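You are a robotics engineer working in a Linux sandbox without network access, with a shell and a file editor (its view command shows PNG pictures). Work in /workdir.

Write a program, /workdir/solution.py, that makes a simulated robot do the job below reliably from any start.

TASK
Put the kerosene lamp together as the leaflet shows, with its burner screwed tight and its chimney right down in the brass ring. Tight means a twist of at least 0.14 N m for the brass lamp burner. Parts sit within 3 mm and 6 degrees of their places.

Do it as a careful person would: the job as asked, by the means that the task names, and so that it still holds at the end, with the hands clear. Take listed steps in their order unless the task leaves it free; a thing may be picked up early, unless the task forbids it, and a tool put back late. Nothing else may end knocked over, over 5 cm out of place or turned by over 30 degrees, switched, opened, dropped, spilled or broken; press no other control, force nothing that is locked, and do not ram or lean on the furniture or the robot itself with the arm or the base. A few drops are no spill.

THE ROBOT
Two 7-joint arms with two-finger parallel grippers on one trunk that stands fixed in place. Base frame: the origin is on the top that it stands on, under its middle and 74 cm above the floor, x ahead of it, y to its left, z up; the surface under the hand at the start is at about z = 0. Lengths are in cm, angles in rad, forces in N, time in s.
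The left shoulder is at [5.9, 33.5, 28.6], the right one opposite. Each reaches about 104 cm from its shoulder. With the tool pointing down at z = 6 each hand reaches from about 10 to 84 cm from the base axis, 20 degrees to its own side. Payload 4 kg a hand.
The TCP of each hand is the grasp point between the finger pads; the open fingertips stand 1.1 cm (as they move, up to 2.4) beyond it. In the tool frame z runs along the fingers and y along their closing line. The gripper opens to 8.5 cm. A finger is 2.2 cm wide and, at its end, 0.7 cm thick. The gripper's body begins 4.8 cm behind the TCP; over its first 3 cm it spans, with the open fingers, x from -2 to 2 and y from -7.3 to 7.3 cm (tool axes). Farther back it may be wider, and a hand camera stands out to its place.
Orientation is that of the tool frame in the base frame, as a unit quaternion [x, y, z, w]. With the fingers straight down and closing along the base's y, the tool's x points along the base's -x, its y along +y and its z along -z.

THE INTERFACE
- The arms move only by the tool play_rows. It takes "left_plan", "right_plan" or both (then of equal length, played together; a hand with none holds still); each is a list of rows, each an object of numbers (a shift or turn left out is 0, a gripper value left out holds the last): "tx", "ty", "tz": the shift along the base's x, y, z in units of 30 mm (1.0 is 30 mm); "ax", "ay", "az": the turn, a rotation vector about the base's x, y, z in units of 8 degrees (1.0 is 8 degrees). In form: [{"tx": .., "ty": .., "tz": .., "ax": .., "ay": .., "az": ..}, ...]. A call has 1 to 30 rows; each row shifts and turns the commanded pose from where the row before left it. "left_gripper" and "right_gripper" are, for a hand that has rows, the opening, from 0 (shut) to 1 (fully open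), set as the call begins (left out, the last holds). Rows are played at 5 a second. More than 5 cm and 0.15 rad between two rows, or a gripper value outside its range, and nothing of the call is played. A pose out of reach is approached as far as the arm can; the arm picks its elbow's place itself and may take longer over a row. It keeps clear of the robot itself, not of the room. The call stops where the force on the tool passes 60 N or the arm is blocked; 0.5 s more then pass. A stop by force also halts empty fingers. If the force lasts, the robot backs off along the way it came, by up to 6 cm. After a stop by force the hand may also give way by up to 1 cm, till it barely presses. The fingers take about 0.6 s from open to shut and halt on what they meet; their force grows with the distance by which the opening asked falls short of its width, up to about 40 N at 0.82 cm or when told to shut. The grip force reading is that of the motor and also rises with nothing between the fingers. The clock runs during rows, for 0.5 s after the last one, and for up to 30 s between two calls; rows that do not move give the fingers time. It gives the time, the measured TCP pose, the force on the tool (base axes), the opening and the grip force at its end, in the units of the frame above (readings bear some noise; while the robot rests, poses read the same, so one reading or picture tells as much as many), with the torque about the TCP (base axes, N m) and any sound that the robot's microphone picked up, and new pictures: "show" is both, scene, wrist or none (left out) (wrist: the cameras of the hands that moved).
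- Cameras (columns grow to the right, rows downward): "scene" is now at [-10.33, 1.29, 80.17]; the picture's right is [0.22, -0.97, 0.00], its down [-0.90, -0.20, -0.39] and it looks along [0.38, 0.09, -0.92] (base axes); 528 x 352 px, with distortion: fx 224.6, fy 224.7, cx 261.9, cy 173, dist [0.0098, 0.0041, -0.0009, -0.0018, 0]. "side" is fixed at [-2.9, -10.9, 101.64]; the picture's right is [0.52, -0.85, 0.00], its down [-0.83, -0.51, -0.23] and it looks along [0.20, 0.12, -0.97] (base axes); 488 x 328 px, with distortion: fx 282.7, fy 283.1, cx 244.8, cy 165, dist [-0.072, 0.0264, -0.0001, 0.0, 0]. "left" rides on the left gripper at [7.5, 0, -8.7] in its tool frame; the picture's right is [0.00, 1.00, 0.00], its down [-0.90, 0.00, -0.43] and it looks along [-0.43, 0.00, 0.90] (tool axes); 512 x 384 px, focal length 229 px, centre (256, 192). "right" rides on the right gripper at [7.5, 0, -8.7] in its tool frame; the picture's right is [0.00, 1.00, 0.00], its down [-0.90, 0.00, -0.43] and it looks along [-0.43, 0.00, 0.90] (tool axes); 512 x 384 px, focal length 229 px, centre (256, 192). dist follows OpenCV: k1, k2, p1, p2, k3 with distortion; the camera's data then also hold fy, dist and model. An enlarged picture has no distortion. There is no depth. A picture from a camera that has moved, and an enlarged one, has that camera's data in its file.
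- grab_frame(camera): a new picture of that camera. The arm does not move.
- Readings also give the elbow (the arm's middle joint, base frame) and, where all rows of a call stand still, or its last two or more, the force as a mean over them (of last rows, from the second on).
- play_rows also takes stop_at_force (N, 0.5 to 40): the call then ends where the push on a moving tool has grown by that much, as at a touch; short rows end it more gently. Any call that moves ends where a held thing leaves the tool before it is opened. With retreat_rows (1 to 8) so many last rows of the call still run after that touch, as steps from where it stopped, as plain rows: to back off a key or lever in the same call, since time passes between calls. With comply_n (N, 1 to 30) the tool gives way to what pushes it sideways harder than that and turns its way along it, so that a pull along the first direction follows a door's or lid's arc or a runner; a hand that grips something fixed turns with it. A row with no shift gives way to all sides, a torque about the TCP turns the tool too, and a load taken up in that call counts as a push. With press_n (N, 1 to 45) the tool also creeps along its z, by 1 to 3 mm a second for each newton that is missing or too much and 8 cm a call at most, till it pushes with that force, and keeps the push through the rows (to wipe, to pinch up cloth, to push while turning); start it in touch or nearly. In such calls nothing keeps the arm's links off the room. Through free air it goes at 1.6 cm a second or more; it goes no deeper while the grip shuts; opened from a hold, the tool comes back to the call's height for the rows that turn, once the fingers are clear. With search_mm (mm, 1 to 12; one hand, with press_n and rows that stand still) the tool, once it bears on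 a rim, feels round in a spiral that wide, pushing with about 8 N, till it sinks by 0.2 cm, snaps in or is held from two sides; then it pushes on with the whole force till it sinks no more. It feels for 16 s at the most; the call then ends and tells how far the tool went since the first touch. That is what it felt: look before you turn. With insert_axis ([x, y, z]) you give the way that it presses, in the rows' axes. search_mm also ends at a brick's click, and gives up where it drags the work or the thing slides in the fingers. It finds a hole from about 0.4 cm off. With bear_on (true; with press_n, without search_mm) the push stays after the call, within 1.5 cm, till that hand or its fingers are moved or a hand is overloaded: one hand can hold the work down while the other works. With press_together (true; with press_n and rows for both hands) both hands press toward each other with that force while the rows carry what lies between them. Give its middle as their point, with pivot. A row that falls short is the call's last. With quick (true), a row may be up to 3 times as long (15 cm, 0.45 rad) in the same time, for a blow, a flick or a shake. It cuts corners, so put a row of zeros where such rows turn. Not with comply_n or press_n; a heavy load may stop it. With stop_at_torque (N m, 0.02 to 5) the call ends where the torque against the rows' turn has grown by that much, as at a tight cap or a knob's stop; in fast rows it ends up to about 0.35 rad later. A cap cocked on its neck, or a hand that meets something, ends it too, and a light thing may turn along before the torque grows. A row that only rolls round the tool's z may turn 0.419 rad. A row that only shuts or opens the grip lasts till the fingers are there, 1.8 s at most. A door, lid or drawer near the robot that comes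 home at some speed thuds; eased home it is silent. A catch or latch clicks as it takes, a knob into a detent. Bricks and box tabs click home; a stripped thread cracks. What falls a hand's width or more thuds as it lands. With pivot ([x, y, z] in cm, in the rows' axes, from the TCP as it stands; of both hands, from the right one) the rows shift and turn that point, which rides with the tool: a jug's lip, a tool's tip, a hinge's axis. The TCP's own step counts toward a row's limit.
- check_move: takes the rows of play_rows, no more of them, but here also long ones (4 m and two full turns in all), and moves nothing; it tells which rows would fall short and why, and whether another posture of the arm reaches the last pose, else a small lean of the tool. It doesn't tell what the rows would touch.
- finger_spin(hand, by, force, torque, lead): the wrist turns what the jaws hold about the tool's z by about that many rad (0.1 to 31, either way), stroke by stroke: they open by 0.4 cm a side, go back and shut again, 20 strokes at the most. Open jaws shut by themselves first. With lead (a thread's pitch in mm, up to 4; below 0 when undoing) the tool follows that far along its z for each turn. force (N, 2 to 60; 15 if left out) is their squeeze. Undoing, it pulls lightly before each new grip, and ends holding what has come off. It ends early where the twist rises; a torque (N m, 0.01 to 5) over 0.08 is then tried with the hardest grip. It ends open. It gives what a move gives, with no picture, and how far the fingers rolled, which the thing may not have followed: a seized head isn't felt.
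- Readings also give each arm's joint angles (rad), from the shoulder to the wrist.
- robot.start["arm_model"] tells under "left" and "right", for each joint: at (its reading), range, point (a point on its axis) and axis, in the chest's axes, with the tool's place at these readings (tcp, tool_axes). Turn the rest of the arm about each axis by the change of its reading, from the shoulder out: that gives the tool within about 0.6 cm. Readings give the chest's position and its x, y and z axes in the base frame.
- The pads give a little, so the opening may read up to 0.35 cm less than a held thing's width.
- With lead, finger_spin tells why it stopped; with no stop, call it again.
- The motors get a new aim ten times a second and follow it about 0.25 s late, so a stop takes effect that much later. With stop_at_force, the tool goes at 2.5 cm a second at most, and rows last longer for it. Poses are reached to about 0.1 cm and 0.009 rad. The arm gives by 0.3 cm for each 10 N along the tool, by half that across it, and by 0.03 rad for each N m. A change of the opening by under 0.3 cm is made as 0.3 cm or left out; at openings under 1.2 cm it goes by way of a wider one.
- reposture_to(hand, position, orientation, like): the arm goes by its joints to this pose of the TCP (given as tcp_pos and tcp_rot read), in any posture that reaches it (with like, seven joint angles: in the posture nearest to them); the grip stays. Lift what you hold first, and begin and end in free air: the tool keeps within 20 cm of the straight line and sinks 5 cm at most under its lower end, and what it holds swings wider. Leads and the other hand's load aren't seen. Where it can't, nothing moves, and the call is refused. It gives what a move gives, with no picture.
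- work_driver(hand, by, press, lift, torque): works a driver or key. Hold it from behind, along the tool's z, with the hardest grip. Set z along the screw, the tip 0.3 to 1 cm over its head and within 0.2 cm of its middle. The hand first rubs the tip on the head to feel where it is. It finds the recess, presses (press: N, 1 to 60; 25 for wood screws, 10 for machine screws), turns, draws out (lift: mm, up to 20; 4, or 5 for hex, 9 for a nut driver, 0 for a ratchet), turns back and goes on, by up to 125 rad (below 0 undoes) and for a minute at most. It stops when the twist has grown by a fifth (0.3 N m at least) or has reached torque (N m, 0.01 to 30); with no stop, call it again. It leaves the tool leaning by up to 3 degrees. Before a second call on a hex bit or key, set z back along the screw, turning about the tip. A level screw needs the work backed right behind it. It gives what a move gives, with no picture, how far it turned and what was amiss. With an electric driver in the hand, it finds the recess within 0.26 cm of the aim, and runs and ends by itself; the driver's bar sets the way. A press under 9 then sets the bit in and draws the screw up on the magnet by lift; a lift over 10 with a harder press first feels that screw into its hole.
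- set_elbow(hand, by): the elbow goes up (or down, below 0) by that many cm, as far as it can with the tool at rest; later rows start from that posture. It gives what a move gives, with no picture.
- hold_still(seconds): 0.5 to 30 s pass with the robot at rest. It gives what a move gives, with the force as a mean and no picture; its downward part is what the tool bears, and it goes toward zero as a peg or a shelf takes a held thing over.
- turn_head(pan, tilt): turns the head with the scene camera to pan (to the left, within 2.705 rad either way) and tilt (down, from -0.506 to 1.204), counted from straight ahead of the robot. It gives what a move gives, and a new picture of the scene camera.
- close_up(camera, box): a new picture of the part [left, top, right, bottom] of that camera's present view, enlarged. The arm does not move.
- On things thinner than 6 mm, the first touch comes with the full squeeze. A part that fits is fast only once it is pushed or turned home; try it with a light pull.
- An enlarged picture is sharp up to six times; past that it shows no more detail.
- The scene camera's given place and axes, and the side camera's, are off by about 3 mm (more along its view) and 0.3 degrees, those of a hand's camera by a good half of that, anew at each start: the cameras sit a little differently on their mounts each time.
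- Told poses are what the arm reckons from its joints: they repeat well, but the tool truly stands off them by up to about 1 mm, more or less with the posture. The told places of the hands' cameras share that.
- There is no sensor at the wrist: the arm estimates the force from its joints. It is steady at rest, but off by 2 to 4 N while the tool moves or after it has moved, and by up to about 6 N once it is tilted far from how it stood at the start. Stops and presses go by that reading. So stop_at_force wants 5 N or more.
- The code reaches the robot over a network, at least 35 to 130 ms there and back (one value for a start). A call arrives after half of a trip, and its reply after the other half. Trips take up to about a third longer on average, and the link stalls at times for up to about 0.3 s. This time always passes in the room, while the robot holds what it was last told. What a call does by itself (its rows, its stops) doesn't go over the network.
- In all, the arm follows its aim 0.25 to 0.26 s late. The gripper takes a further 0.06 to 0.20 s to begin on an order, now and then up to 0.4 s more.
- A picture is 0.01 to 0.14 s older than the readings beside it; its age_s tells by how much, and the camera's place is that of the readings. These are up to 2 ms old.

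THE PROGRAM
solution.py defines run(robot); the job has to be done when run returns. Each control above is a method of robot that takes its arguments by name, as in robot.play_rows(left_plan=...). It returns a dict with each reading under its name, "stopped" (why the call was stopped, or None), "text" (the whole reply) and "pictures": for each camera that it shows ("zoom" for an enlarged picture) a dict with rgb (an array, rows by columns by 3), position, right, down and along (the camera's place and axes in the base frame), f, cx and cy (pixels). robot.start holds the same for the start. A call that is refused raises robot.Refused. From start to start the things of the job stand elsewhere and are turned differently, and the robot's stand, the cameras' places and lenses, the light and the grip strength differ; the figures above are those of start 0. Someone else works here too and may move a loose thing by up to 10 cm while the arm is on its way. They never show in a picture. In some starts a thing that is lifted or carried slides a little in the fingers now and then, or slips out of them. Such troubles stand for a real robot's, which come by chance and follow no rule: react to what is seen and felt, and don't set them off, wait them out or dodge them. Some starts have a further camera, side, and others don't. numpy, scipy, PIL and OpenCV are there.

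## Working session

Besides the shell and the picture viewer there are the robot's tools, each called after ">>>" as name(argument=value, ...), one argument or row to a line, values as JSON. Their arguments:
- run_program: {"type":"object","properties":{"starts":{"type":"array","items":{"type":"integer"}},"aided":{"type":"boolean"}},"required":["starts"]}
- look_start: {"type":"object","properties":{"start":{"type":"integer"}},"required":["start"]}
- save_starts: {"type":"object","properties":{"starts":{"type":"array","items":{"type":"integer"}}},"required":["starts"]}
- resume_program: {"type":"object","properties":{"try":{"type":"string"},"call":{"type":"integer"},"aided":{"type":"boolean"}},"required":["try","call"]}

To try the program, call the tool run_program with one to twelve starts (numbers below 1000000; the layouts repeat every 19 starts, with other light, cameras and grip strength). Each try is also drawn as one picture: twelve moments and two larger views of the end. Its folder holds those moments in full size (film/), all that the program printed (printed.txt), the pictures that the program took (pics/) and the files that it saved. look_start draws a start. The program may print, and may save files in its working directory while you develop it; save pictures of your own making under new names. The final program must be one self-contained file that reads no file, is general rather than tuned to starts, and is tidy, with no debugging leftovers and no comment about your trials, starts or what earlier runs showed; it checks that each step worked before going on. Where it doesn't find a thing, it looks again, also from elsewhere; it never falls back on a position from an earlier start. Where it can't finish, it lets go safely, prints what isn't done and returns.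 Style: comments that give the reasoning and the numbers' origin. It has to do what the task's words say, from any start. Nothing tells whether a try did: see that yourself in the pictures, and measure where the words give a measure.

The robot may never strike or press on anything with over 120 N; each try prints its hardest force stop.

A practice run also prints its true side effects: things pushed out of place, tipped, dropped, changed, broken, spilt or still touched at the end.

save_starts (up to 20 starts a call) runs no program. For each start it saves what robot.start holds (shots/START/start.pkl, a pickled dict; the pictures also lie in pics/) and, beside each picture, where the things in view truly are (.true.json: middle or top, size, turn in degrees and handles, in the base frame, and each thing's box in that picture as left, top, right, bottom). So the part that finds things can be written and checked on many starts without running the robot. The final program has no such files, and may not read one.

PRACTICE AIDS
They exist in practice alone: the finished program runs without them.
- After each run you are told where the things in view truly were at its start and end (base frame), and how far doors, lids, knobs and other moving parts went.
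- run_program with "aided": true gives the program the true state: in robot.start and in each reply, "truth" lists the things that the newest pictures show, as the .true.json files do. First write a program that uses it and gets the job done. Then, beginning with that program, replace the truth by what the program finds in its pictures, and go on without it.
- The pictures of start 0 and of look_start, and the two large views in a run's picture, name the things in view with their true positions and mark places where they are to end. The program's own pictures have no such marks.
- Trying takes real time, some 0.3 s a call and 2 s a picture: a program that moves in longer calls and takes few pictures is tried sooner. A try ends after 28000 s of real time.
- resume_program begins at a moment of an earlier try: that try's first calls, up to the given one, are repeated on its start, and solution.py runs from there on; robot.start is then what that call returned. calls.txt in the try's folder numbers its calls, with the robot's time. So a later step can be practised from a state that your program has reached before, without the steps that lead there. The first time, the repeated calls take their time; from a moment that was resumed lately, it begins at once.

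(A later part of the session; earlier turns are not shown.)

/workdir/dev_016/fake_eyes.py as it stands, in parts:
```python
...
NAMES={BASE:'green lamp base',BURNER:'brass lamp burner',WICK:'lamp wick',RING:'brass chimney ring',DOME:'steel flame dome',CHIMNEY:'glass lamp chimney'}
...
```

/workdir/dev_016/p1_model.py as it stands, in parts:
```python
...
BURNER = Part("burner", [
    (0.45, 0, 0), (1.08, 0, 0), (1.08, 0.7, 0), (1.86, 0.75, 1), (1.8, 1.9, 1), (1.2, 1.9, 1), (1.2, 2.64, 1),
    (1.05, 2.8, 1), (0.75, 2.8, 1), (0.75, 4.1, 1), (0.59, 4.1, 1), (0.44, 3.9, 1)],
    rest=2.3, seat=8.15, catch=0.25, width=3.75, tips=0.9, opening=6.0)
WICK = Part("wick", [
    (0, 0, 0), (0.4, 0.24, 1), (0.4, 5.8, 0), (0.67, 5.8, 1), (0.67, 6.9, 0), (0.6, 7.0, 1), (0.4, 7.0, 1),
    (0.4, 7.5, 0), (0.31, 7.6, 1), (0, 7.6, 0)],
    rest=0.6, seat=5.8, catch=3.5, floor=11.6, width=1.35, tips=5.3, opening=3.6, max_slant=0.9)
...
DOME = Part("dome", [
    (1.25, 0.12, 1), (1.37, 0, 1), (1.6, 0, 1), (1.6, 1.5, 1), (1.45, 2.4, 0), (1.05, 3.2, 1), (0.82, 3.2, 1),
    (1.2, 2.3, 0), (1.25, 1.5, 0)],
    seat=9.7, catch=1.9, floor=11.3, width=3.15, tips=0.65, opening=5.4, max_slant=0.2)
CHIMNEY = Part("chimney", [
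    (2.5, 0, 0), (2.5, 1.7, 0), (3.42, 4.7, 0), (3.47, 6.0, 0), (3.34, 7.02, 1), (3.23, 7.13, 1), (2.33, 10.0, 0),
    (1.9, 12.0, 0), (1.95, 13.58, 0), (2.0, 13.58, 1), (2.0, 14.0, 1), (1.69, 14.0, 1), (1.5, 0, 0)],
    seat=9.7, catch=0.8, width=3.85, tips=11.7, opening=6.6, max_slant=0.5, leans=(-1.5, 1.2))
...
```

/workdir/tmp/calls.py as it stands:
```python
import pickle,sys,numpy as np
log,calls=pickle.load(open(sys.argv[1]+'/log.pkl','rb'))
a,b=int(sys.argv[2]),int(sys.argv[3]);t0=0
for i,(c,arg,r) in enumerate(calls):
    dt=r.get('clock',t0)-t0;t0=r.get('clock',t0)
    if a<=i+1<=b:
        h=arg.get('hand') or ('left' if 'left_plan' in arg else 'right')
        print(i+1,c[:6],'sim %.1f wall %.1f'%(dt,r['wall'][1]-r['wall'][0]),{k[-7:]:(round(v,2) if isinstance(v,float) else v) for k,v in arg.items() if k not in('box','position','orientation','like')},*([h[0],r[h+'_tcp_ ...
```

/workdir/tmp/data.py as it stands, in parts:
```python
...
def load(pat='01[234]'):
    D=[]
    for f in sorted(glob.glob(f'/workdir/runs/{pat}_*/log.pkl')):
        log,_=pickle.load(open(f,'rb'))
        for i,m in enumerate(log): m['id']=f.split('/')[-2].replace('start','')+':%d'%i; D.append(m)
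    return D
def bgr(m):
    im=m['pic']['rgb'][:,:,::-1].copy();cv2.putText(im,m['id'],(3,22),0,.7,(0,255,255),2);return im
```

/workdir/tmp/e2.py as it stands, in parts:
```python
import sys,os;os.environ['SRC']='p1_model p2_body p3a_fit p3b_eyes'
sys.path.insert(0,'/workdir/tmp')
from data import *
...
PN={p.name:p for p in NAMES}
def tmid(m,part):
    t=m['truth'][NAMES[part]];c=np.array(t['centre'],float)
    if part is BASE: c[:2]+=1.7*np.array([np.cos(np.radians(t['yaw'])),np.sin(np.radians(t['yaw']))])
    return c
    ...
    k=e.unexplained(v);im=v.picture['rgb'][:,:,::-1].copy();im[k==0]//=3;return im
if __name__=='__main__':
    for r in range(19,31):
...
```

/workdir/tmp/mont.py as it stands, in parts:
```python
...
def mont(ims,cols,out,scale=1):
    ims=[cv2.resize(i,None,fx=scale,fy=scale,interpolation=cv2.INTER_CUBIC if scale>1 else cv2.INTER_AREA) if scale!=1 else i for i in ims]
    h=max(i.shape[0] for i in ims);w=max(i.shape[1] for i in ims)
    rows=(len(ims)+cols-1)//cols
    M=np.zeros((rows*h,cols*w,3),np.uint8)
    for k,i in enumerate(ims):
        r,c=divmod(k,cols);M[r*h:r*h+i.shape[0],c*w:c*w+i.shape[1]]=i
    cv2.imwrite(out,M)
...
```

>>> run_program(
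  starts=[19,20,21,23,24,26,27,28,32,33,34,37],
  aided=true,
)

```text
start 19: the program ran to its end; ended at 252 s after 157 calls; force stops 0; side effects: ol burner was dropped, not set down; ol chimney was dropped, not set down; picture: runs/018_start19/film.png
truly, at the start (base frame, cm): green lamp base middle [21.5, 14.2, 4.1], turned -50.0 degrees; lamp wick middle [21.9, 30.0, 4.4], turned -98.0 degrees; brass chimney ring middle [18.8, -3.0, 1.0], turned -40.0 degrees; steel flame dome middle [0.7, 24.2, 1.6], turned -175.0 degrees; glass lamp chimney middle [16.2, -22.7, 7.0], turned 48.0 degrees; brass lamp burner middle [22.7, 36.0, 4.4], turned -98.0 degrees; leaflet middle [48.2, 8.0, 13.3], turned -86.0 degrees; wooden parts holder middle [22.3, 33.0, 1.5], turned -98.0 degrees
truly, at the end (base frame, cm): green lamp base middle [21.5, 14.2, 4.1], turned -50.0 degrees; lamp wick middle [21.7, 23.5, 0.6], turned -146.0 degrees; brass chimney ring middle [14.6, -4.7, 1.0], turned -45.0 degrees; steel flame dome middle [13.9, 27.5, 1.6], turned -115.0 degrees; glass lamp chimney middle [-1.4, -17.9, 3.2], turned 93.0 degrees; brass lamp burner middle [27.0, 29.9, 1.5], turned 156.0 degrees; wooden parts holder middle [22.2, 33.0, 1.5], turned -98.0 degrees
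dome the right hand stopped on its way: out of reach
Not done: burner, wick, ring, dome, chimney
twists [] t 252.2 cpu 8

start 20: the program ran to its end; ended at 154 s after 100 calls; force stops 0; side effects: none; picture: runs/018_start20/film.png
truly, at the start (base frame, cm): green lamp base middle [21.0, 1.5, 4.1], turned 149.0 degrees; lamp wick middle [18.0, 21.5, 4.4], turned -96.0 degrees; brass chimney ring middle [30.5, -23.7, 1.0], turned 39.0 degrees; steel flame dome middle [25.0, -10.0, 1.6], turned 116.0 degrees; glass lamp chimney middle [23.3, -43.9, 7.0], turned 11.0 degrees; brass lamp burner middle [18.6, 27.5, 4.4], turned -96.0 degrees; leaflet middle [44.6, 6.5, 13.3], turned -94.0 degrees
truly, at the end (base frame, cm): green lamp base middle [21.0, 1.5, 4.1], turned 149.0 degrees; lamp wick middle [19.4, 16.6, 0.6], turned -91.0 degrees; brass chimney ring middle [36.5, -31.6, 1.0], turned 39.0 degrees; steel flame dome middle [21.8, -8.1, 1.6], turned -24.0 degrees; glass lamp chimney middle [23.3, -43.9, 7.0], turned 11.0 degrees; brass lamp burner middle [32.8, 18.2, 1.5], turned -173.0 degrees; wooden parts holder middle [18.3, 24.5, 1.5], turned -96.0 degrees; leaflet middle [44.6, 6.5, 13.3], turned -94.0 degrees
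ring the ring isn't where it was
burner the right hand has no free way
chimney the right hand has no free way
Not done: burner, wick, ring, dome, chimney
twists [] t 154.1 cpu 6

start 21: the program ran to its end; ended at 137 s after 96 calls; force stops 0; side effects: ol burner was dropped, not set down; ol chimney was dropped, not set down; picture: runs/018_start21/film.png
truly, at the start (base frame, cm): green lamp base middle [17.3, 14.7, 4.1], turned 147.0 degrees; lamp wick middle [29.3, 35.0, 4.4], turned -71.0 degrees; brass chimney ring middle [19.2, 0.5, 1.0], turned 30.0 degrees; steel flame dome middle [36.2, 51.3, 1.6], turned -122.0 degrees; glass lamp chimney middle [25.8, -23.3, 7.0], turned -174.0 degrees; brass lamp burner middle [27.3, 40.6, 4.4], turned -71.0 degrees; leaflet middle [45.2, 14.4, 13.3], turned -91.0 degrees; wooden parts holder middle [28.3, 37.8, 1.5], turned -71.0 degrees
truly, at the end (base frame, cm): 
dome the dome isn't where it was
chimney the left hand stopped on its way: out of reach
the left hand stopped on its way: out of reach
Not done: burner, wick, ring, dome, chimney
twists [] t 137.3 cpu 6

start 23: the program ran to its end; ended at 110 s after 68 calls; force stops 0; side effects: none; picture: runs/018_start23/film.png
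truly, at the start (base frame, cm): green lamp base middle [22.1, 9.8, 4.1], turned 38.0 degrees; lamp wick middle [21.5, 28.6, 4.4], turned -119.0 degrees; brass chimney ring middle [19.7, -11.8, 1.0], turned 111.0 degrees; steel flame dome middle [38.1, 28.4, 1.6], turned 124.0 degrees; glass lamp chimney middle [28.9, -25.4, 7.0], turned -49.0 degrees; brass lamp burner middle [24.4, 33.8, 4.4], turned -119.0 degrees; leaflet middle [53.6, 16.4, 13.3], turned -88.0 degrees; wooden parts holder middle [23.0, 31.2, 1.5], turned -119.0 degrees
truly, at the end (base frame, cm): green lamp base middle [22.1, 9.8, 4.1], turned 38.0 degrees; lamp wick middle [21.5, 28.6, 4.4], turned -119.0 degrees; brass chimney ring middle [12.6, -7.6, 1.0], turned 109.0 degrees; steel flame dome middle [38.1, 28.4, 1.6], turned 124.0 degrees; glass lamp chimney middle [28.9, -25.4, 7.0], turned -49.0 degrees; brass lamp burner middle [5.1, 51.5, 1.6], turned 65.0 degrees
burner the right hand stopped on its way: out of reach
the right hand stopped on its way: out of reach
Not done: burner, wick, ring, dome, chimney
twists [] t 109.6 cpu 5

start 24: the program ran to its end; ended at 232 s after 154 calls; force stops 0; side effects: none; picture: runs/018_start24/film.png
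truly, at the start (base frame, cm): green lamp base middle [22.3, -10.5, 4.1], turned -68.0 degrees; lamp wick middle [22.2, 24.3, 4.4], turned -109.0 degrees; brass chimney ring middle [25.9, -28.5, 1.0], turned 25.0 degrees; steel flame dome middle [34.9, 2.9, 1.6], turned 154.0 degrees; glass lamp chimney middle [37.4, -30.5, 7.0], turned 106.0 degrees; brass lamp burner middle [24.2, 29.9, 4.4], turned -109.0 degrees; leaflet middle [50.8, -1.7, 13.3], turned -94.0 degrees
truly, at the end (base frame, cm): green lamp base middle [22.3, -10.5, 4.1], turned -68.0 degrees; lamp wick middle [18.5, 19.4, 0.6], turned -126.0 degrees; brass chimney ring middle [28.0, -24.5, 1.0], turned 27.0 degrees; steel flame dome middle [36.0, 11.9, 1.6], turned 172.0 degrees; glass lamp chimney middle [54.4, -37.0, 3.2], turned 51.0 degrees; brass lamp burner middle [29.7, 29.9, 1.5], turned -56.0 degrees
dome the left hand stopped on its way: stopped in row 6 (left hand): the held thing left the tool; the commanded pose is now the measured one
Not done: burner, wick, ring, dome, chimney
twists [] t 231.4 cpu 7

start 26: the program ran to its end; ended at 159 s after 113 calls; force stops 0; side effects: ol chimney was dropped, not set down; ol burner was dropped, not set down; picture: runs/018_start26/film.png
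truly, at the start (base frame, cm): green lamp base middle [27.9, 24.8, 4.1], turned 50.0 degrees; lamp wick middle [36.1, 40.2, 4.4], turned -97.0 degrees; brass chimney ring middle [7.2, -14.2, 1.0], turned 77.0 degrees; steel flame dome middle [18.6, 12.1, 1.6], turned 126.0 degrees; glass lamp chimney middle [28.7, -23.9, 7.0], turned 118.0 degrees; brass lamp burner middle [36.8, 46.1, 4.4], turned -97.0 degrees; leaflet middle [51.4, 10.2, 13.3], turned -102.0 degrees; wooden parts holder middle [36.5, 43.2, 1.5], turned -97.0 degrees
truly, at the end (base frame, cm): green lamp base middle [27.9, 24.8, 4.1], turned 50.0 degrees; lamp wick middle [36.2, 40.2, 4.4], turned -97.0 degrees; brass chimney ring middle [5.3, -8.3, 1.0], turned 75.0 degrees; steel flame dome middle [9.2, 9.8, 1.6], turned 98.0 degrees; glass lamp chimney middle [28.3, -21.1, 7.0], turned 118.0 degrees; brass lamp burner middle [24.4, 42.8, 2.2], turned -177.0 degrees
ring the left hand has no free way
wick the left hand has no free way
Not done: burner, wick, ring, dome, chimney
twists [] t 158.8 cpu 6

start 27: the program ran to its end; ended at 223 s after 165 calls; force stops 0; side effects: none; picture: runs/018_start27/film.png
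truly, at the start (base frame, cm): green lamp base middle [15.8, -11.8, 4.1], turned 137.0 degrees; lamp wick middle [9.8, 10.1, 4.4], turned -102.0 degrees; brass chimney ring middle [34.0, -26.1, 1.0], turned 148.0 degrees; steel flame dome middle [35.9, 2.1, 1.6], turned 156.0 degrees; glass lamp chimney middle [34.0, -43.9, 7.0], turned 31.0 degrees; brass lamp burner middle [11.0, 16.0, 4.4], turned -102.0 degrees; leaflet middle [53.2, -14.6, 13.3], turned -95.0 degrees
truly, at the end (base frame, cm): green lamp base middle [15.8, -11.8, 4.1], turned 137.0 degrees; lamp wick middle [9.3, 9.5, 3.6], turned -160.0 degrees; brass chimney ring middle [37.7, -31.8, 1.0], turned 142.0 degrees; steel flame dome middle [31.0, 25.7, 1.6], turned 11.0 degrees; glass lamp chimney middle [53.1, -41.9, 3.2], turned 84.0 degrees; brass lamp burner middle [-3.9, 21.3, 1.5], turned -39.0 degrees; leaflet middle [53.2, -14.6, 13.3], turned -95.0 degrees
Not done: burner, wick, ring, dome, chimney
twists [] t 223.2 cpu 7

start 28: the program ran to its end; ended at 176 s after 142 calls; force stops 0; side effects: ol chimney was dropped, not set down; ol burner was dropped, not set down; picture: runs/018_start28/film.png
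truly, at the start (base frame, cm): green lamp base middle [21.5, -12.0, 4.1], turned -62.0 degrees; lamp wick middle [28.8, 25.5, 4.4], turned -70.0 degrees; brass chimney ring middle [21.7, -27.3, 1.0], turned -38.0 degrees; steel flame dome middle [24.7, 5.9, 1.6], turned -154.0 degrees; glass lamp chimney middle [22.4, -44.6, 7.0], turned 148.0 degrees; brass lamp burner middle [26.8, 31.1, 4.4], turned -70.0 degrees; leaflet middle [44.5, -13.4, 13.3], turned -92.0 degrees
truly, at the end (base frame, cm): green lamp base middle [21.5, -12.0, 4.1], turned -62.0 degrees; lamp wick middle [32.5, 30.8, 0.6], turned -11.0 degrees; brass chimney ring middle [21.8, -27.3, 1.0], turned -39.0 degrees; steel flame dome middle [28.0, 8.3, 1.6], turned -158.0 degrees; glass lamp chimney middle [15.2, -27.0, 3.2], turned -145.0 degrees; brass lamp burner middle [22.0, 43.6, 2.1], turned -95.0 degrees; wooden parts holder middle [27.8, 28.3, 1.5], turned -70.0 degrees
burner the right hand has no free way
ring the right hand has no free way
Not done: burner, wick, ring, dome, chimney
twists [] t 175.5 cpu 8

start 32: the program ran to its end; ended at 149 s after 100 calls; force stops 0; side effects: none; picture: runs/018_start32/film.png
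truly, at the start (base frame, cm): green lamp base middle [21.9, -0.8, 4.1], turned 10.0 degrees; lamp wick middle [25.1, 22.6, 4.4], turned -123.0 degrees; brass chimney ring middle [9.2, -22.9, 1.0], turned -25.0 degrees; steel flame dome middle [35.8, 2.9, 1.6], turned 113.0 degrees; glass lamp chimney middle [25.1, -29.5, 7.0], turned 11.0 degrees; brass lamp burner middle [28.3, 27.6, 4.4], turned -123.0 degrees; leaflet middle [53.8, 6.1, 13.3], turned -80.0 degrees
truly, at the end (base frame, cm): green lamp base middle [21.9, -0.8, 4.1], turned 10.0 degrees; lamp wick middle [26.6, 27.0, 3.6], turned -172.0 degrees; brass chimney ring middle [3.2, -21.0, 1.0], turned -18.0 degrees; steel flame dome middle [35.8, 2.9, 1.6], turned 113.0 degrees; glass lamp chimney middle [14.5, -43.2, 3.2], turned -51.0 degrees; brass lamp burner middle [13.9, 34.7, 1.5], turned -72.0 degrees
burner the right hand stopped on its way: out of reach
ring the left hand stopped on its way: out of reach
dome the left hand has no free way
Not done: burner, wick, ring, dome, chimney
twists [] t 149.0 cpu 6

start 33: the program ran to its end; ended at 212 s after 160 calls; force stops 0; side effects: ol chimney was dropped, not set down; ol burner was dropped, not set down; picture: runs/018_start33/film.png
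truly, at the start (base frame, cm): green lamp base middle [19.8, 21.7, 4.1], turned 80.0 degrees; lamp wick middle [27.8, 40.7, 4.4], turned -105.0 degrees; brass chimney ring middle [23.5, -5.9, 1.0], turned 179.0 degrees; steel flame dome middle [29.9, 7.6, 1.6], turned -67.0 degrees; glass lamp chimney middle [12.9, -19.1, 7.0], turned 117.0 degrees; brass lamp burner middle [29.4, 46.5, 4.4], turned -105.0 degrees; leaflet middle [50.6, -1.4, 13.3], turned -76.0 degrees; wooden parts holder middle [28.6, 43.6, 1.5], turned -105.0 degrees
truly, at the end (base frame, cm): green lamp base middle [19.8, 21.7, 4.1], turned 80.0 degrees; lamp wick middle [34.3, 38.4, 0.6], turned 132.0 degrees; brass chimney ring middle [24.6, -6.2, 1.0], turned -174.0 degrees; steel flame dome middle [34.8, -1.1, 1.6], turned 51.0 degrees; glass lamp chimney middle [28.2, -23.1, 3.2], turned 162.0 degrees; brass lamp burner middle [23.4, 64.3, 1.5], turned 147.0 degrees; wooden parts holder middle [28.6, 43.6, 1.5], turned -105.0 degrees
Not done: burner, wick, ring, dome, chimney
twists [] t 211.7 cpu 7

start 34: the program ran to its end; ended at 149 s after 92 calls; force stops 0; side effects: none; picture: runs/018_start34/film.png
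truly, at the start (base frame, cm): green lamp base middle [21.0, -12.1, 4.1], turned -145.0 degrees; lamp wick middle [23.4, 19.8, 4.4], turned -79.0 degrees; brass chimney ring middle [22.5, -25.2, 1.0], turned 157.0 degrees; steel flame dome middle [23.8, 10.8, 1.6], turned 95.0 degrees; glass lamp chimney middle [35.5, -23.8, 7.0], turned -81.0 degrees; brass lamp burner middle [22.2, 25.7, 4.4], turned -79.0 degrees; leaflet middle [51.1, 6.5, 13.3], turned -100.0 degrees
truly, at the end (base frame, cm): green lamp base middle [21.0, -12.1, 4.1], turned -145.0 degrees; lamp wick middle [29.8, 26.9, 0.6], turned 11.0 degrees; brass chimney ring middle [21.0, -23.0, 1.0], turned 167.0 degrees; steel flame dome middle [31.8, -1.6, 1.6], turned -5.0 degrees; glass lamp chimney middle [35.5, -23.8, 7.0], turned -81.0 degrees; brass lamp burner middle [22.2, 25.6, 4.7], turned -61.0 degrees; leaflet middle [51.1, 6.5, 13.3], turned -100.0 degrees
dome the left hand stopped on its way: out of reach
wick the right hand stopped on its way: out of reach
ring the left hand stopped on its way: out of reach
the left hand stopped on its way: out of reach
Not done: burner, wick, ring, dome, chimney
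twists [] t 149.1 cpu 6

start 37: the program ran to its end; ended at 172 s after 130 calls; force stops 0; side effects: ol burner was dropped, not set down; ol chimney was dropped, not set down; picture: runs/018_start37/film.png
truly, at the start (base frame, cm): green lamp base middle [25.5, 14.0, 4.1], turned -99.0 degrees; lamp wick middle [12.7, 15.5, 4.4], turned -93.0 degrees; brass chimney ring middle [21.9, 1.2, 1.0], turned -2.0 degrees; steel flame dome middle [30.8, -10.2, 1.6], turned -153.0 degrees; glass lamp chimney middle [30.4, -27.3, 7.0], turned 155.0 degrees; brass lamp burner middle [13.0, 21.5, 4.4], turned -93.0 degrees; leaflet middle [51.4, -3.4, 13.3], turned -98.0 degrees
truly, at the end (base frame, cm): green lamp base middle [25.6, 13.9, 4.1], turned -100.0 degrees; lamp wick middle [19.8, 8.8, 0.6], turned -143.0 degrees; brass chimney ring middle [23.9, 0.9, 1.0], turned -9.0 degrees; steel flame dome middle [27.6, -5.9, 1.6], turned -163.0 degrees; glass lamp chimney middle [31.1, -9.1, 3.2], turned -53.0 degrees; brass lamp burner middle [25.4, 21.5, 1.5], turned -163.0 degrees
dome no hand can get at the dome
Not done: burner, wick, ring, dome, chimney
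twists [] t 171.7 cpu 6
```

```bash
cd /workdir && grep -h "FELL" runs/018_*/trace.txt | cut -c1-150 | awk '{print}' | sed 's/  */ /g' | sort -k5 | head -70; for s in 19 21 23 32 34 20 26 28; do echo == $s; grep -n -B2 "TROUBLE\|Traceback" runs/018_start$s/trace.txt | cut -c1-170 | head -12; done
```

```text
 73 81.4 p43 FELL [('burner', [-3.9, 21.3, 1.5], 116, -39.0)] [ 8.17 14.79 0. ]
 60 75.0 p30 FELL [('burner', [22.2, 25.6, 4.8], 24, -61.0)] [22.3 24.98 0. ]
127 160.6 p73 FELL [('burner', [23.4, 64.3, 1.5], 116, 147.0)] [30.84 47.48 0. ]
 97 117.3 p55 FELL [('burner', [24.4, 42.8, 2.2], 43, -177.0)] [35.11 44.99 0. ]
124 154.1 p68 FELL [('burner', [25.4, 21.5, 1.5], 116, -163.0)] [16.47 23.03 0. ]
137 205.7 p71 FELL [('burner', [27.0, 29.9, 1.5], 116, 156.0)] [24.58 34.95 0. ]
 72 85.9 p41 FELL [('burner', [27.3, 40.6, 4.4], 0, -71.0)] [25.8 44.94 0. ]
 79 116.7 p41 FELL [('burner', [29.7, 29.9, 1.5], 116, -56.0)] [23.97 29.58 0. ]
104 145.6 p57 FELL [('chimney', [-1.4, -17.9, 3.2], 101, 93.0)] [ 10.8 -18.78 0. ]
 95 105.6 p59 FELL [('chimney', [15.2, -27.0, 3.2], 101, -145.0)] [ 18.26 -42.05 0. ]
 84 113.9 p41 FELL [('chimney', [16.5, -32.5, 7.1], 34, 9.0)] [ 19.73 -31.09 0. ]
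 99 121.3 p57 FELL [('chimney', [28.2, -23.1, 3.2], 101, 162.0)] [ 7.05 -13.41 0. ]
 69 85.3 p39 FELL [('chimney', [28.3, -21.1, 7.0], 0, 118.0)] [ 29.07 -20.97 0. ]
 43 41.3 p26 FELL [('chimney', [31.1, -9.1, 3.2], 101, -53.0)] [ 32.59 -23.94 0. ]
 44 41.6 p27 FELL [('chimney', [53.1, -41.9, 3.2], 101, 84.0)] [ 41.02 -38.6 0. ]
148 219.1 p75 FELL [('chimney', [54.4, -37.0, 3.2], 101, 51.0)] [ 44.83 -31.54 0. ]
 45 53.8 p25 FELL [('dome', [21.8, -8.1, 1.6], 99, -24.0)] [ 27.49 -14.8 0. ]
125 135.9 p78 FELL [('dome', [28.0, 8.3, 1.6], 0, -158.0)] [28.59 7.48 0. ]
130 170.4 p73 FELL [('dome', [31.0, 25.7, 1.6], 99, 11.0)] [38.94 6.36 0. ]
 72 84.5 p41 FELL [('dome', [34.8, -1.1, 1.6], 99, 51.0)] [29.67 6.93 0. ]
 44 53.8 p25 FELL [('dome', [9.2, 9.8, 1.6], 0, 98.0)] [19.89 16.44 0. ]
 47 58.2 p27 FELL [('ring', [12.6, -7.6, 1.0], 0, 109.0)] [12.22 -7.43 0. ]
 47 55.2 p27 FELL [('ring', [14.6, -4.7, 1.0], 0, -45.0)] [13.98 -2.88 0. ]
 43 46.5 p25 FELL [('ring', [16.7, -2.6, 16.6], 28, 30.0)] [16.87 -2.99 0. ]
 95 111.3 p54 FELL [('ring', [23.9, 0.9, 1.0], 0, -9.0)] [22.19 3.63 0. ]
154 197.9 p87 FELL [('ring', [24.6, -6.2, 1.0], 0, -174.0)] [22.13 -5.65 0. ]
 47 65.7 p25 FELL [('ring', [28.0, -24.5, 1.0], 0, 27.0)] [ 27.66 -26.56 0. ]
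159 211.7 p87 FELL [('ring', [37.7, -31.8, 1.0], 0, 142.0)] [ 36.61 -30.72 0. ]
121 186.1 p59 FELL [('wick', [18.5, 19.4, 0.6], 87, -126.0)] [23.54 26.8 0. ]
 83 115.8 p43 FELL [('wick', [19.4, 16.6, 0.6], 87, -91.0)] [14.04 17.72 0. ]
 69 74.9 p40 FELL [('wick', [19.8, 8.8, 0.6], 87, -143.0)] [16.47 13.35 0. ]
 75 99.9 p41 FELL [('wick', [21.7, 23.5, 0.6], 87, -146.0)] [24.1 18.48 0. ]
 57 78.3 p27 FELL [('wick', [26.6, 27.0, 3.6], 87, -172.0)] [25.35 23.11 0. ]
 46 48.2 p27 FELL [('wick', [28.6, 43.3, 5.2], 52, -106.0)] [27.97 40.5 0. ]
 60 66.7 p37 FELL [('wick', [32.5, 30.8, 0.6], 87, -11.0)] [31.56 26.17 0. ]
104 135.9 p59 FELL [('wick', [9.3, 9.5, 3.6], 87, -160.0)] [ 7.75 14.76 0. ]
== 19
56-153 246.9 p75   pick -> ('gap', 3.15)
57-155 250.5 p75   withdraw 
58:156 251.3 p75    TROUBLE in withdraw the right hand stopped on its way: out of reach
59-156 251.3 p75   withdraw 
60:157 252.2 p75    TROUBLE in withdraw the right hand stopped on its way: out of reach
61-157 252.2 p75   park ('right',)
62:157 252.2 p75    TROUBLE in park the right hand has no free way
== 21
34- 79 101.1 p44     examine -> left dome 0.65 foot [36.42 51.27  0.04] tilt 0.0 ERR [ 0.22 -0.03  0.04] ttilt 0 guess 0.75
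35- 81 102.7 p45     examine -> left dome 0.02 foot [38.3  51.84  0.55] tilt 0.0 ERR [2.1  0.54 0.55] ttilt 0 guess 0.65
36: 81 102.7 p45     TROUBLE in confirm the dome isn't where it was
--
42- 91 124.3 p47   withdraw 
43- 92 125.3 p47   release ('tcp', array([ 26.01, -23.32,  29.64]), 'foot', array([ 25.29, -20.69,  15.93]), 'F', [1.7, 0.0, 0.5])
44: 94 128.5 p47    TROUBLE in release the left hand stopped on its way: out of reach
== 23
26- 61  94.3 p31   pick -> ('gap', 3.8)
27- 62  95.8 p31   withdraw 
28: 63  96.8 p31    TROUBLE in withdraw the right hand stopped on its way: out of reach
29- 63  96.8 p31   release ('tcp', array([24.87, 34.02, 19.82]), 'foot', array([24.71, 33.77, 16.59]), 'F', [1.0, 2.1, -1.4])
30: 65  99.0 p31    TROUBLE in release the right hand stopped on its way: out of reach
== 32
16- 31  42.0 p15   pick -> ('gap', 3.69)
17- 33  44.3 p15   withdraw 
18: 34  48.5 p15    TROUBLE in withdraw the right hand stopped on its way: out of reach
--
43- 95 143.9 p44   pick -> ('gap', 5.66)
44- 97 146.6 p44   withdraw 
45: 98 147.3 p44    TROUBLE in withdraw the left hand stopped on its way: out of reach
46- 98 147.3 p44   withdraw 
47: 99 148.1 p44    TROUBLE in withdraw the left hand stopped on its way: out of reach
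48- 99 148.1 p44    picking -> ('dome', 'left', 'yaw -2.88 lean 0.00', True)
49: 99 148.1 p44    TROUBLE in pick the left hand has no free way
50- 99 148.1 p44   withdraw 
== 34
33- 72 106.1 p34   pick -> ('gap', 1.36)
34- 74 109.0 p34   withdraw 
35: 75 110.0 p34    TROUBLE in withdraw the right hand stopped on its way: out of reach
--
40- 86 136.1 p36   pick -> ('gap', 5.68)
41- 87 137.9 p36   withdraw 
42: 88 139.3 p36    TROUBLE in withdraw the left hand stopped on its way: out of reach
43- 88 139.3 p36   release ('tcp', array([ 20.18, -24.37,  21.1 ]), 'foot', array([ 19.96, -23.61,  18.88]), 'F', [1.0, -0.3, -0.5])
44: 90 141.6 p36    TROUBLE in release the left hand stopped on its way: out of reach
== 20
24- 53  75.7 p28     examine -> left ring 0.85 foot [ 30.84 -23.75  -0.1 ] tilt 0.0 ERR [ 0.34 -0.05 -0.15] ttilt 0 guess 0.79
25- 55  77.7 p29     examine -> left ring 0.02 foot [ 30.61 -24.37  -0.03] tilt 0.0 ERR [-5.89  7.23 -0.08] ttilt 0 guess 0.85
26: 55  77.7 p29     TROUBLE in confirm the ring isn't where it was
--
42- 99 152.5 p47   withdraw 
43-100 154.1 p47   park ('right',)
44:100 154.1 p47    TROUBLE in park the right hand has no free way
45-100 154.1 p47   withdraw 
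46-100 154.1 p47    picking -> ('chimney', 'right', 'yaw 2.62 lean 0.09', True)
47:100 154.1 p47    TROUBLE in pick the right hand has no free way
48-100 154.1 p47   withdraw 
49-100 154.1 p47   park ('right',)
== 26
47-112 157.4 p59   withdraw 
48-113 158.8 p59   park ('left',)
49:113 158.8 p59    TROUBLE in park the left hand has no free way
50-113 158.8 p59   withdraw 
51-113 158.8 p59    picking -> ('wick', 'left', 'yaw -2.88 lean 0.00', True)
52:113 158.8 p59    TROUBLE in pick the left hand has no free way
53-113 158.8 p59   withdraw 
54-113 158.8 p59   park ('left',)
55:113 158.8 p59    TROUBLE in park the left hand has no free way
== 28
47-141 172.1 p82   withdraw 
48-142 175.5 p82   park ('right',)
49:142 175.5 p82    TROUBLE in park the right hand has no free way
50-142 175.5 p82   withdraw 
51-142 175.5 p82    picking -> ('ring', 'left', 'yaw 2.36 lean 0.18', True)
52:142 175.5 p82    TROUBLE in pick the right hand has no free way
53-142 175.5 p82   withdraw 
54-142 175.5 p82   park ('left',)
55:142 175.5 p82    TROUBLE in park the right hand has no free way
```

```bash
cd /workdir && for a in "19 154 157" "21 91 95" "23 62 66" "32 32 35" "32 96 99" "34 73 76" "34 87 91" "20 97 100" "26 110 113" "28 139 142"; do set -- $a; echo == $a; python tmp/calls.py runs/018_start$1 $2 $3 q | cut -c1-260 | sed 's/F \[[^]]*\] T \[[^]]*\]//'; done; python - <<'E'
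import pickle
s=pickle.load(open('/workdir/shots/0/start.pkl','rb'));print(s['arm_model']['left']['range'],s['arm_model']['right']['range'])
E
```

```text
== 19 154 157
154 play_r sim 2.3 wall 7.0 {'ht_plan': 8} r [5.52, 24.84, 18.53]  3.15 22.9 [1.3, 0.7, -0.9, 1.9, 1.5, 1.0, 1.2] 
155 play_r sim 1.3 wall 3.0 {'ht_plan': 3, 'gripper': 0.64} r [5.51, 24.85, 18.52]  5.4 0.0 [1.3, 0.7, -0.9, 1.9, 1.5, 1.0, 1.2] 
156 play_r sim 0.8 wall 2.4 {'ht_plan': 4} r [5.49, 24.84, 19.23]  5.4 0.0 [1.3, 0.7, -0.9, 1.9, 1.5, 1.0, 1.2] 
157 play_r sim 0.9 wall 2.2 {'ht_plan': 4} r [5.48, 24.84, 19.22]  5.4 0.2 [1.3, 0.7, -0.9, 1.9, 1.5, 1.0, 1.2] 
== 21 91 95
91 play_r sim 1.6 wall 6.9 {'ft_plan': 6} l [26.0, -23.4, 29.33]  3.84 43.8 [1.2, 1.0, 0.0, 0.3, -0.0, 2.1, 0.1] 
92 play_r sim 1.0 wall 3.8 {'ft_plan': 2} l [26.01, -23.32, 29.64]  3.84 43.8 [1.2, 1.0, 0.0, 0.3, 0.0, 2.1, 0.1] 
93 play_r sim 1.7 wall 5.6 {'ft_plan': 1, 'gripper': 0.78} l [26.01, -23.33, 29.64]  6.67 0.0 [1.2, 1.0, 0.0, 0.3, 0.0, 2.1, 0.1] 
94 play_r sim 1.5 wall 5.1 {'ft_plan': 3} l [26.01, -23.33, 29.64]  6.67 0.0 [1.2, 1.0, 0.0, 0.3, 0.0, 2.1, 0.1] 
95 play_r sim 2.4 wall 6.9 {'ht_plan': 9} r [28.33, -48.26, 42.03]  8.53 0.1 [-0.1, -0.1, 0.4, 1.6, 0.1, 1.7, -0.1] 
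== 23 62 66
62 play_r sim 1.5 wall 5.9 {'ht_plan': 7} r [24.85, 34.21, 18.77]  3.8 30.4 [1.3, 1.3, -0.2, 0.1, 0.2, 1.8, -0.2] 
63 play_r sim 1.0 wall 3.9 {'ht_plan': 4} r [24.87, 34.02, 19.82]  3.8 29.8 [1.3, 1.3, -0.2, 0.0, 0.2, 1.9, -0.2] 
64 play_r sim 1.1 wall 3.7 {'ht_plan': 1, 'gripper': 0.71} r [24.87, 34.02, 19.85]  6.01 0.0 [1.3, 1.3, -0.2, 0.0, 0.2, 1.9, -0.2] 
65 play_r sim 1.1 wall 3.7 {'ht_plan': 3} r [24.81, 33.91, 20.81]  6.01 0.1 [1.3, 1.2, -0.2, 0.0, 0.2, 1.9, -0.2] 
66 play_r sim 2.3 wall 4.9 {'ft_plan': 4} l [24.92, 52.39, 42.04]  8.51 0.1 [-0.4, -0.1, 0.4, 1.6, 0.0, 1.7, -0.1] 
== 32 32 35
32 play_r sim 1.1 wall 5.9 {'ht_plan': 3} r [26.9, 29.6, 15.69]  3.69 43.2 [1.2, 1.1, -0.2, 0.5, 0.2, 1.7, 0.0] 
33 play_r sim 1.2 wall 4.5 {'ht_plan': 3, 'gripper': 0.71} r [28.3, 29.37, 15.74]  6.0 0.1 [1.2, 1.1, -0.2, 0.4, 0.2, 1.7, 0.0] 
34 play_r sim 4.2 wall 13.9 {'ht_plan': 5} r [28.17, 29.26, 23.08]  6.0 0.0 [1.2, 1.2, -1.1, 0.0, 1.1, 2.0, 0.0] 
35 play_r sim 6.7 wall 18.0 {'ht_plan': 3} r [28.1, 29.21, 25.14]  6.0 0.0 [1.2, 1.2, -1.0, 0.0, 1.0, 2.0, 0.1] 
== 32 96 99
96 play_r sim 1.5 wall 6.0 {'ft_plan': 5} l [3.71, -20.59, 17.75]  5.66 43.5 [1.7, 0.6, 0.2, 1.4, -0.1, 1.1, -2.6] 
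97 play_r sim 1.2 wall 4.0 {'ft_plan': 3, 'gripper': 0.94} l [1.26, -22.35, 17.73]  8.06 0.1 [1.8, 0.7, 0.2, 1.3, -0.2, 1.2, -2.6] 
98 play_r sim 0.7 wall 2.5 {'ft_plan': 4} l [1.29, -22.36, 18.05]  8.06 0.1 [1.8, 0.7, 0.2, 1.3, -0.1, 1.2, -2.6] 
99 play_r sim 0.8 wall 2.7 {'ft_plan': 4} l [1.29, -22.35, 18.01]  8.06 0.0 [1.8, 0.7, 0.2, 1.3, -0.1, 1.2, -2.6] 
== 34 73 76
73 play_r sim 1.7 wall 7.2 {'ht_plan': 6} r [24.5, 23.19, 23.28]  1.36 30.1 [1.3, 1.1, -0.2, 0.3, 0.3, 2.1, 0.5] 
74 play_r sim 1.2 wall 4.1 {'ht_plan': 3, 'gripper': 0.42} r [23.49, 23.7, 23.2]  3.6 0.2 [1.4, 1.1, 0.2, 0.3, 0.0, 2.0, 0.6] 
75 play_r sim 1.0 wall 2.6 {'ht_plan': 3} r [23.54, 23.59, 24.6]  3.6 0.1 [1.4, 1.1, 0.1, 0.3, 0.1, 2.1, 0.6] 
76 play_r sim 1.1 wall 2.9 {'ht_plan': 2} r [23.43, 23.36, 25.92]  3.6 0.1 [1.4, 1.1, 0.3, 0.3, -0.1, 2.1, 0.6] 
== 34 87 91
87 play_r sim 1.8 wall 7.5 {'ft_plan': 7} l [20.11, -24.6, 17.69]  5.68 29.8 [1.3, 1.2, -0.5, 0.3, 0.5, 2.0, -0.1] 
88 play_r sim 1.4 wall 5.2 {'ft_plan': 4} l [20.18, -24.37, 21.1]  5.68 30.1 [1.4, 1.1, 0.2, 0.3, -0.2, 2.1, 0.0] 
89 play_r sim 1.2 wall 3.9 {'ft_plan': 1, 'gripper': 0.94} l [20.18, -24.38, 21.07]  8.04 0.1 [1.3, 1.1, 0.2, 0.3, -0.2, 2.1, 0.0] 
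90 play_r sim 1.1 wall 2.6 {'ft_plan': 3} l [20.21, -24.18, 23.33]  8.04 0.1 [1.3, 1.1, -0.2, 0.3, 0.2, 2.1, -0.0] 
91 play_r sim 6.7 wall 15.1 {'ft_plan': 30} l [41.02, 32.91, 41.99]  8.04 0.0 [0.1, 0.1, 0.2, 1.4, -0.0, 1.6, 0.0] 
== 20 97 100
97 play_r sim 1.9 wall 7.6 {'ht_plan': 6} r [18.66, 27.33, 18.82]  3.76 37.5 [1.3, 0.8, 0.0, 1.0, -0.1, 1.3, -1.6] 
98 play_r sim 1.3 wall 4.3 {'ht_plan': 4} r [17.81, 28.53, 15.78]  3.76 38.5 [1.5, 0.9, 0.1, 1.0, 0.0, 1.3, -1.7] 
99 play_r sim 1.2 wall 3.6 {'ht_plan': 3, 'gripper': 0.71} r [18.86, 27.83, 15.73]  6.04 0.1 [1.5, 0.9, 0.1, 1.0, 0.0, 1.3, -1.7] 
100 play_r sim 1.6 wall 3.4 {'ht_plan': 5} r [18.85, 27.83, 26.04]  6.04 0.0 [1.4, 0.8, 0.1, 0.8, 0.0, 1.6, -1.6] 
== 26 110 113
110 play_r sim 2.0 wall 7.9 {'ft_plan': 7} l [7.22, -14.41, 17.85]  5.64 23.6 [1.3, 0.5, -0.4, 1.6, 0.2, 1.0, -0.9] 
111 play_r sim 1.8 wall 5.7 {'ft_plan': 6} l [6.27, -13.88, 17.76]  5.64 23.7 [1.2, 0.8, -0.4, 1.3, 0.0, 1.4, -0.8] 
112 play_r sim 1.0 wall 3.2 {'ft_plan': 3, 'gripper': 0.94} l [5.8, -17.13, 17.77]  8.0 0.2 [1.2, 0.9, -0.4, 1.1, 0.0, 1.5, -0.8] 
113 play_r sim 1.4 wall 3.7 {'ft_plan': 4} l [5.8, -17.19, 26.06]  8.0 0.0 [1.2, 0.8, -0.4, 1.0, -0.0, 1.7, -0.8] 
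== 28 139 142
139 play_r sim 1.9 wall 6.1 {'ht_plan': 6} r [26.82, 31.21, 18.76]  3.76 37.0 [1.2, 1.0, -0.2, 0.7, 0.3, 1.4, -1.1] 
140 play_r sim 1.6 wall 4.8 {'ht_plan': 5} r [27.13, 29.33, 18.8]  3.76 36.9 [1.4, 0.8, -0.1, 1.1, 0.5, 1.1, -1.4] 
141 play_r sim 1.0 wall 3.7 {'ht_plan': 3, 'gripper': 0.71} r [24.84, 30.91, 18.72]  6.0 0.0 [1.4, 0.8, -0.1, 1.1, 0.5, 1.1, -1.4] 
142 play_r sim 3.4 wall 7.3 {'ht_plan': 4} r [24.82, 30.86, 26.06]  6.0 0.0 [1.1, 1.0, -1.1, 0.9, 1.3, 1.6, -1.6] 
[[-3.05433, 3.05433], [-2.19911, 2.19911], [-3.05433, 3.05433], [0.03491, 2.53073], [-3.05433, 3.05433], [-2.04204, 2.04204], [-3.05433, 3.05433]] [[-3.05433, 3.05433], [-2.19911, 2.19911], [-3.05433, 3.05433], [0.03491, 2.53073], [-3.05433, 3.05433], [-2.04204, 2.04204], [-3.05433, 3.05433]]
```

```bash
cd /workdir/tmp && cat > fall.py <<'E'
import sys,os;os.environ.setdefault('SRC','p1_model p2_body p3a_fit p3b_eyes')
sys.path.insert(0,'/workdir/tmp')
from e2 import *
import e2
def cases(pat='018'):
    out=[]
    for f in sorted(glob.glob(f'/workdir/runs/{pat}_*/log.pkl')):
        r=f.split('/')[-2].replace('start','');L=pickle.load(open(f,'rb'))[0];cur=None;key=None
        for i,m in enumerate(L):
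            m['id']=f'{r}:{i}'
            if m['tag'] and m['tag'][0][0]=='fallen':
                k=tuple(m['tag'][0][1])
                if k!=key: cur=dict(run=r,part=PN[k[0]],hand=k[1],head=[],wrist=[],close=[]);out.append(cur);key=k
                cur['close' if m['tag'][-1][0]=='close' else 'head' if m['cam']=='scene' else 'wrist'].append(m)
                cur['truth']=m['truth'];cur['c']=tmid(m,cur['part']);cur['tilt']=m['truth'][NAMES[cur['part']]]['tilt']
    return out
if __name__=='__main__':
    C=cases();print(len(C),[len(c['close']) for c in C])
    for name,ps in (('a',(BURNER,DOME)),('b',(WICK,CHIMNEY))):
        mont([bgr(m) for c in C for m in c['close'] if c['part'] in ps],6,f'/workdir/tmp/{name}.png',.55)
E
python fall.py; cat ../dev/fake_eyes.py | head -40
```

```text
36 [2, 2, 2, 2, 2, 2, 2, 2, 2, 2, 2, 2, 2, 2, 2, 2, 2, 2, 2, 2, 2, 2, 1, 2, 2, 1, 2, 2, 2, 2, 2, 2, 2, 2, 2, 2]

import pickle,time
CAMERA_MOUNT=np.array([7.5,0,-8.7])
NAMES={BASE:'green lamp base',BURNER:'brass lamp burner',WICK:'lamp wick',RING:'brass chimney ring',DOME:'steel flame dome',CHIMNEY:'glass lamp chimney'}
np.set_printoptions(precision=2,suppress=True,linewidth=200)
class Eyes:
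    def __init__(s,body,world):
        s.b,s.w=body,world; s.T={}; s.log=[]; s.seen(body.robot.start); s.first=dict(s.T)
        oc=body.call
        def call(c,**a):
            t=time.time(); r=oc(c,**a); r['wall']=(t,time.time()); s.seen(r); s.calls.append((c,{k:(len(v) if 'plan' in k else v) for k,v in a.items()},{k:v for k,v in r.items() if k not in('pictures',)})); return r
        s.calls=[]; body.call=call; s.head=body.robot.start['pictures']['scene']
    def seen(s,r):
        for t in r.get('truth',[]): s.T[t['name']]=t
    def tfoot(s,part):
        t=s.T[NAMES[part]];c=np.array(t['centre'],float)
        if part is BASE: c[:2]+=1.7*np.array([np.cos(np.radians(t['yaw'])),np.sin(np.radians(t['yaw']))])
        c[2]-=part.height/2
        return c
    def shot(s,cam,box,**meta):
        r=s.b.call('close_up',camera=cam,box=[int(round(x)) for x in box])
        m=dict(meta,cam=cam,pic=r['pictures']['zoom'],truth=dict(s.T),now={k:v for k,v in s.b.now.items() if k not in('pictures','truth','arm_model','text')},fitted=[p.name for p in s.w.fitted])
        s.log.append(m); s.save()
    def save(s): pickle.dump((s.log,s.calls),open('log.pkl','wb'))
    def zoom(s,hand,P,half,**meta):
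        tcp,ax=s.b.pose(hand); v=(P-tcp)@ax-CAMERA_MOUNT
        z=v@[-.43,0,.903];u=256+229*v[1]/z;w=192+229*(v@[-.903,0,-.43])/z
        hh=np.clip(229*half/z,32,192);hw=hh*4/3
        u=np.clip(u,hw,512-hw);w=np.clip(w,hh,384-hh)
        s.shot(hand,[u-hw,w-hh,u+hw,w+hh],**meta)
    def room(s):
        s.head=s.b.call('turn_head',pan=0.0,tilt=1.2)['pictures']['scene']
        s.shot('scene',[0,0,528,352],kind='room')
        im=s.log[-1]['pic'];rgb=im['rgb'].astype(float)
        m=((rgb[...,2]>1.35*rgb[...,0])&(rgb[...,2]>rgb[...,1]*1.1)&(rgb[...,2]>70)).astype('u1')
        m=cv2.morphologyEx(m,cv2.MORPH_OPEN,np.ones((5,5)));n,l,st,_=cv2.connectedComponentsWithStats(m)
        v,u=np.nonzero(l==1+st[1:,4].argmax())
        d=np.outer((u-im['cx'])/im['f'],im['right'])+np.outer((v-im['cy'])/im['f'],im['down'])+im['along']
        P=im['position']-d*(im['position'][2]/d[:,2:]);s.w.table=cv2.convexHull(P[:,:2].astype('f4'))
        t=s.T['leaflet'];a=np.radians(t['yaw']+90);s.w.leaflet=(t['centre'][0]-9.65*np.cos(a),t['centre'][1]-9.65*np.sin(a),a)
```

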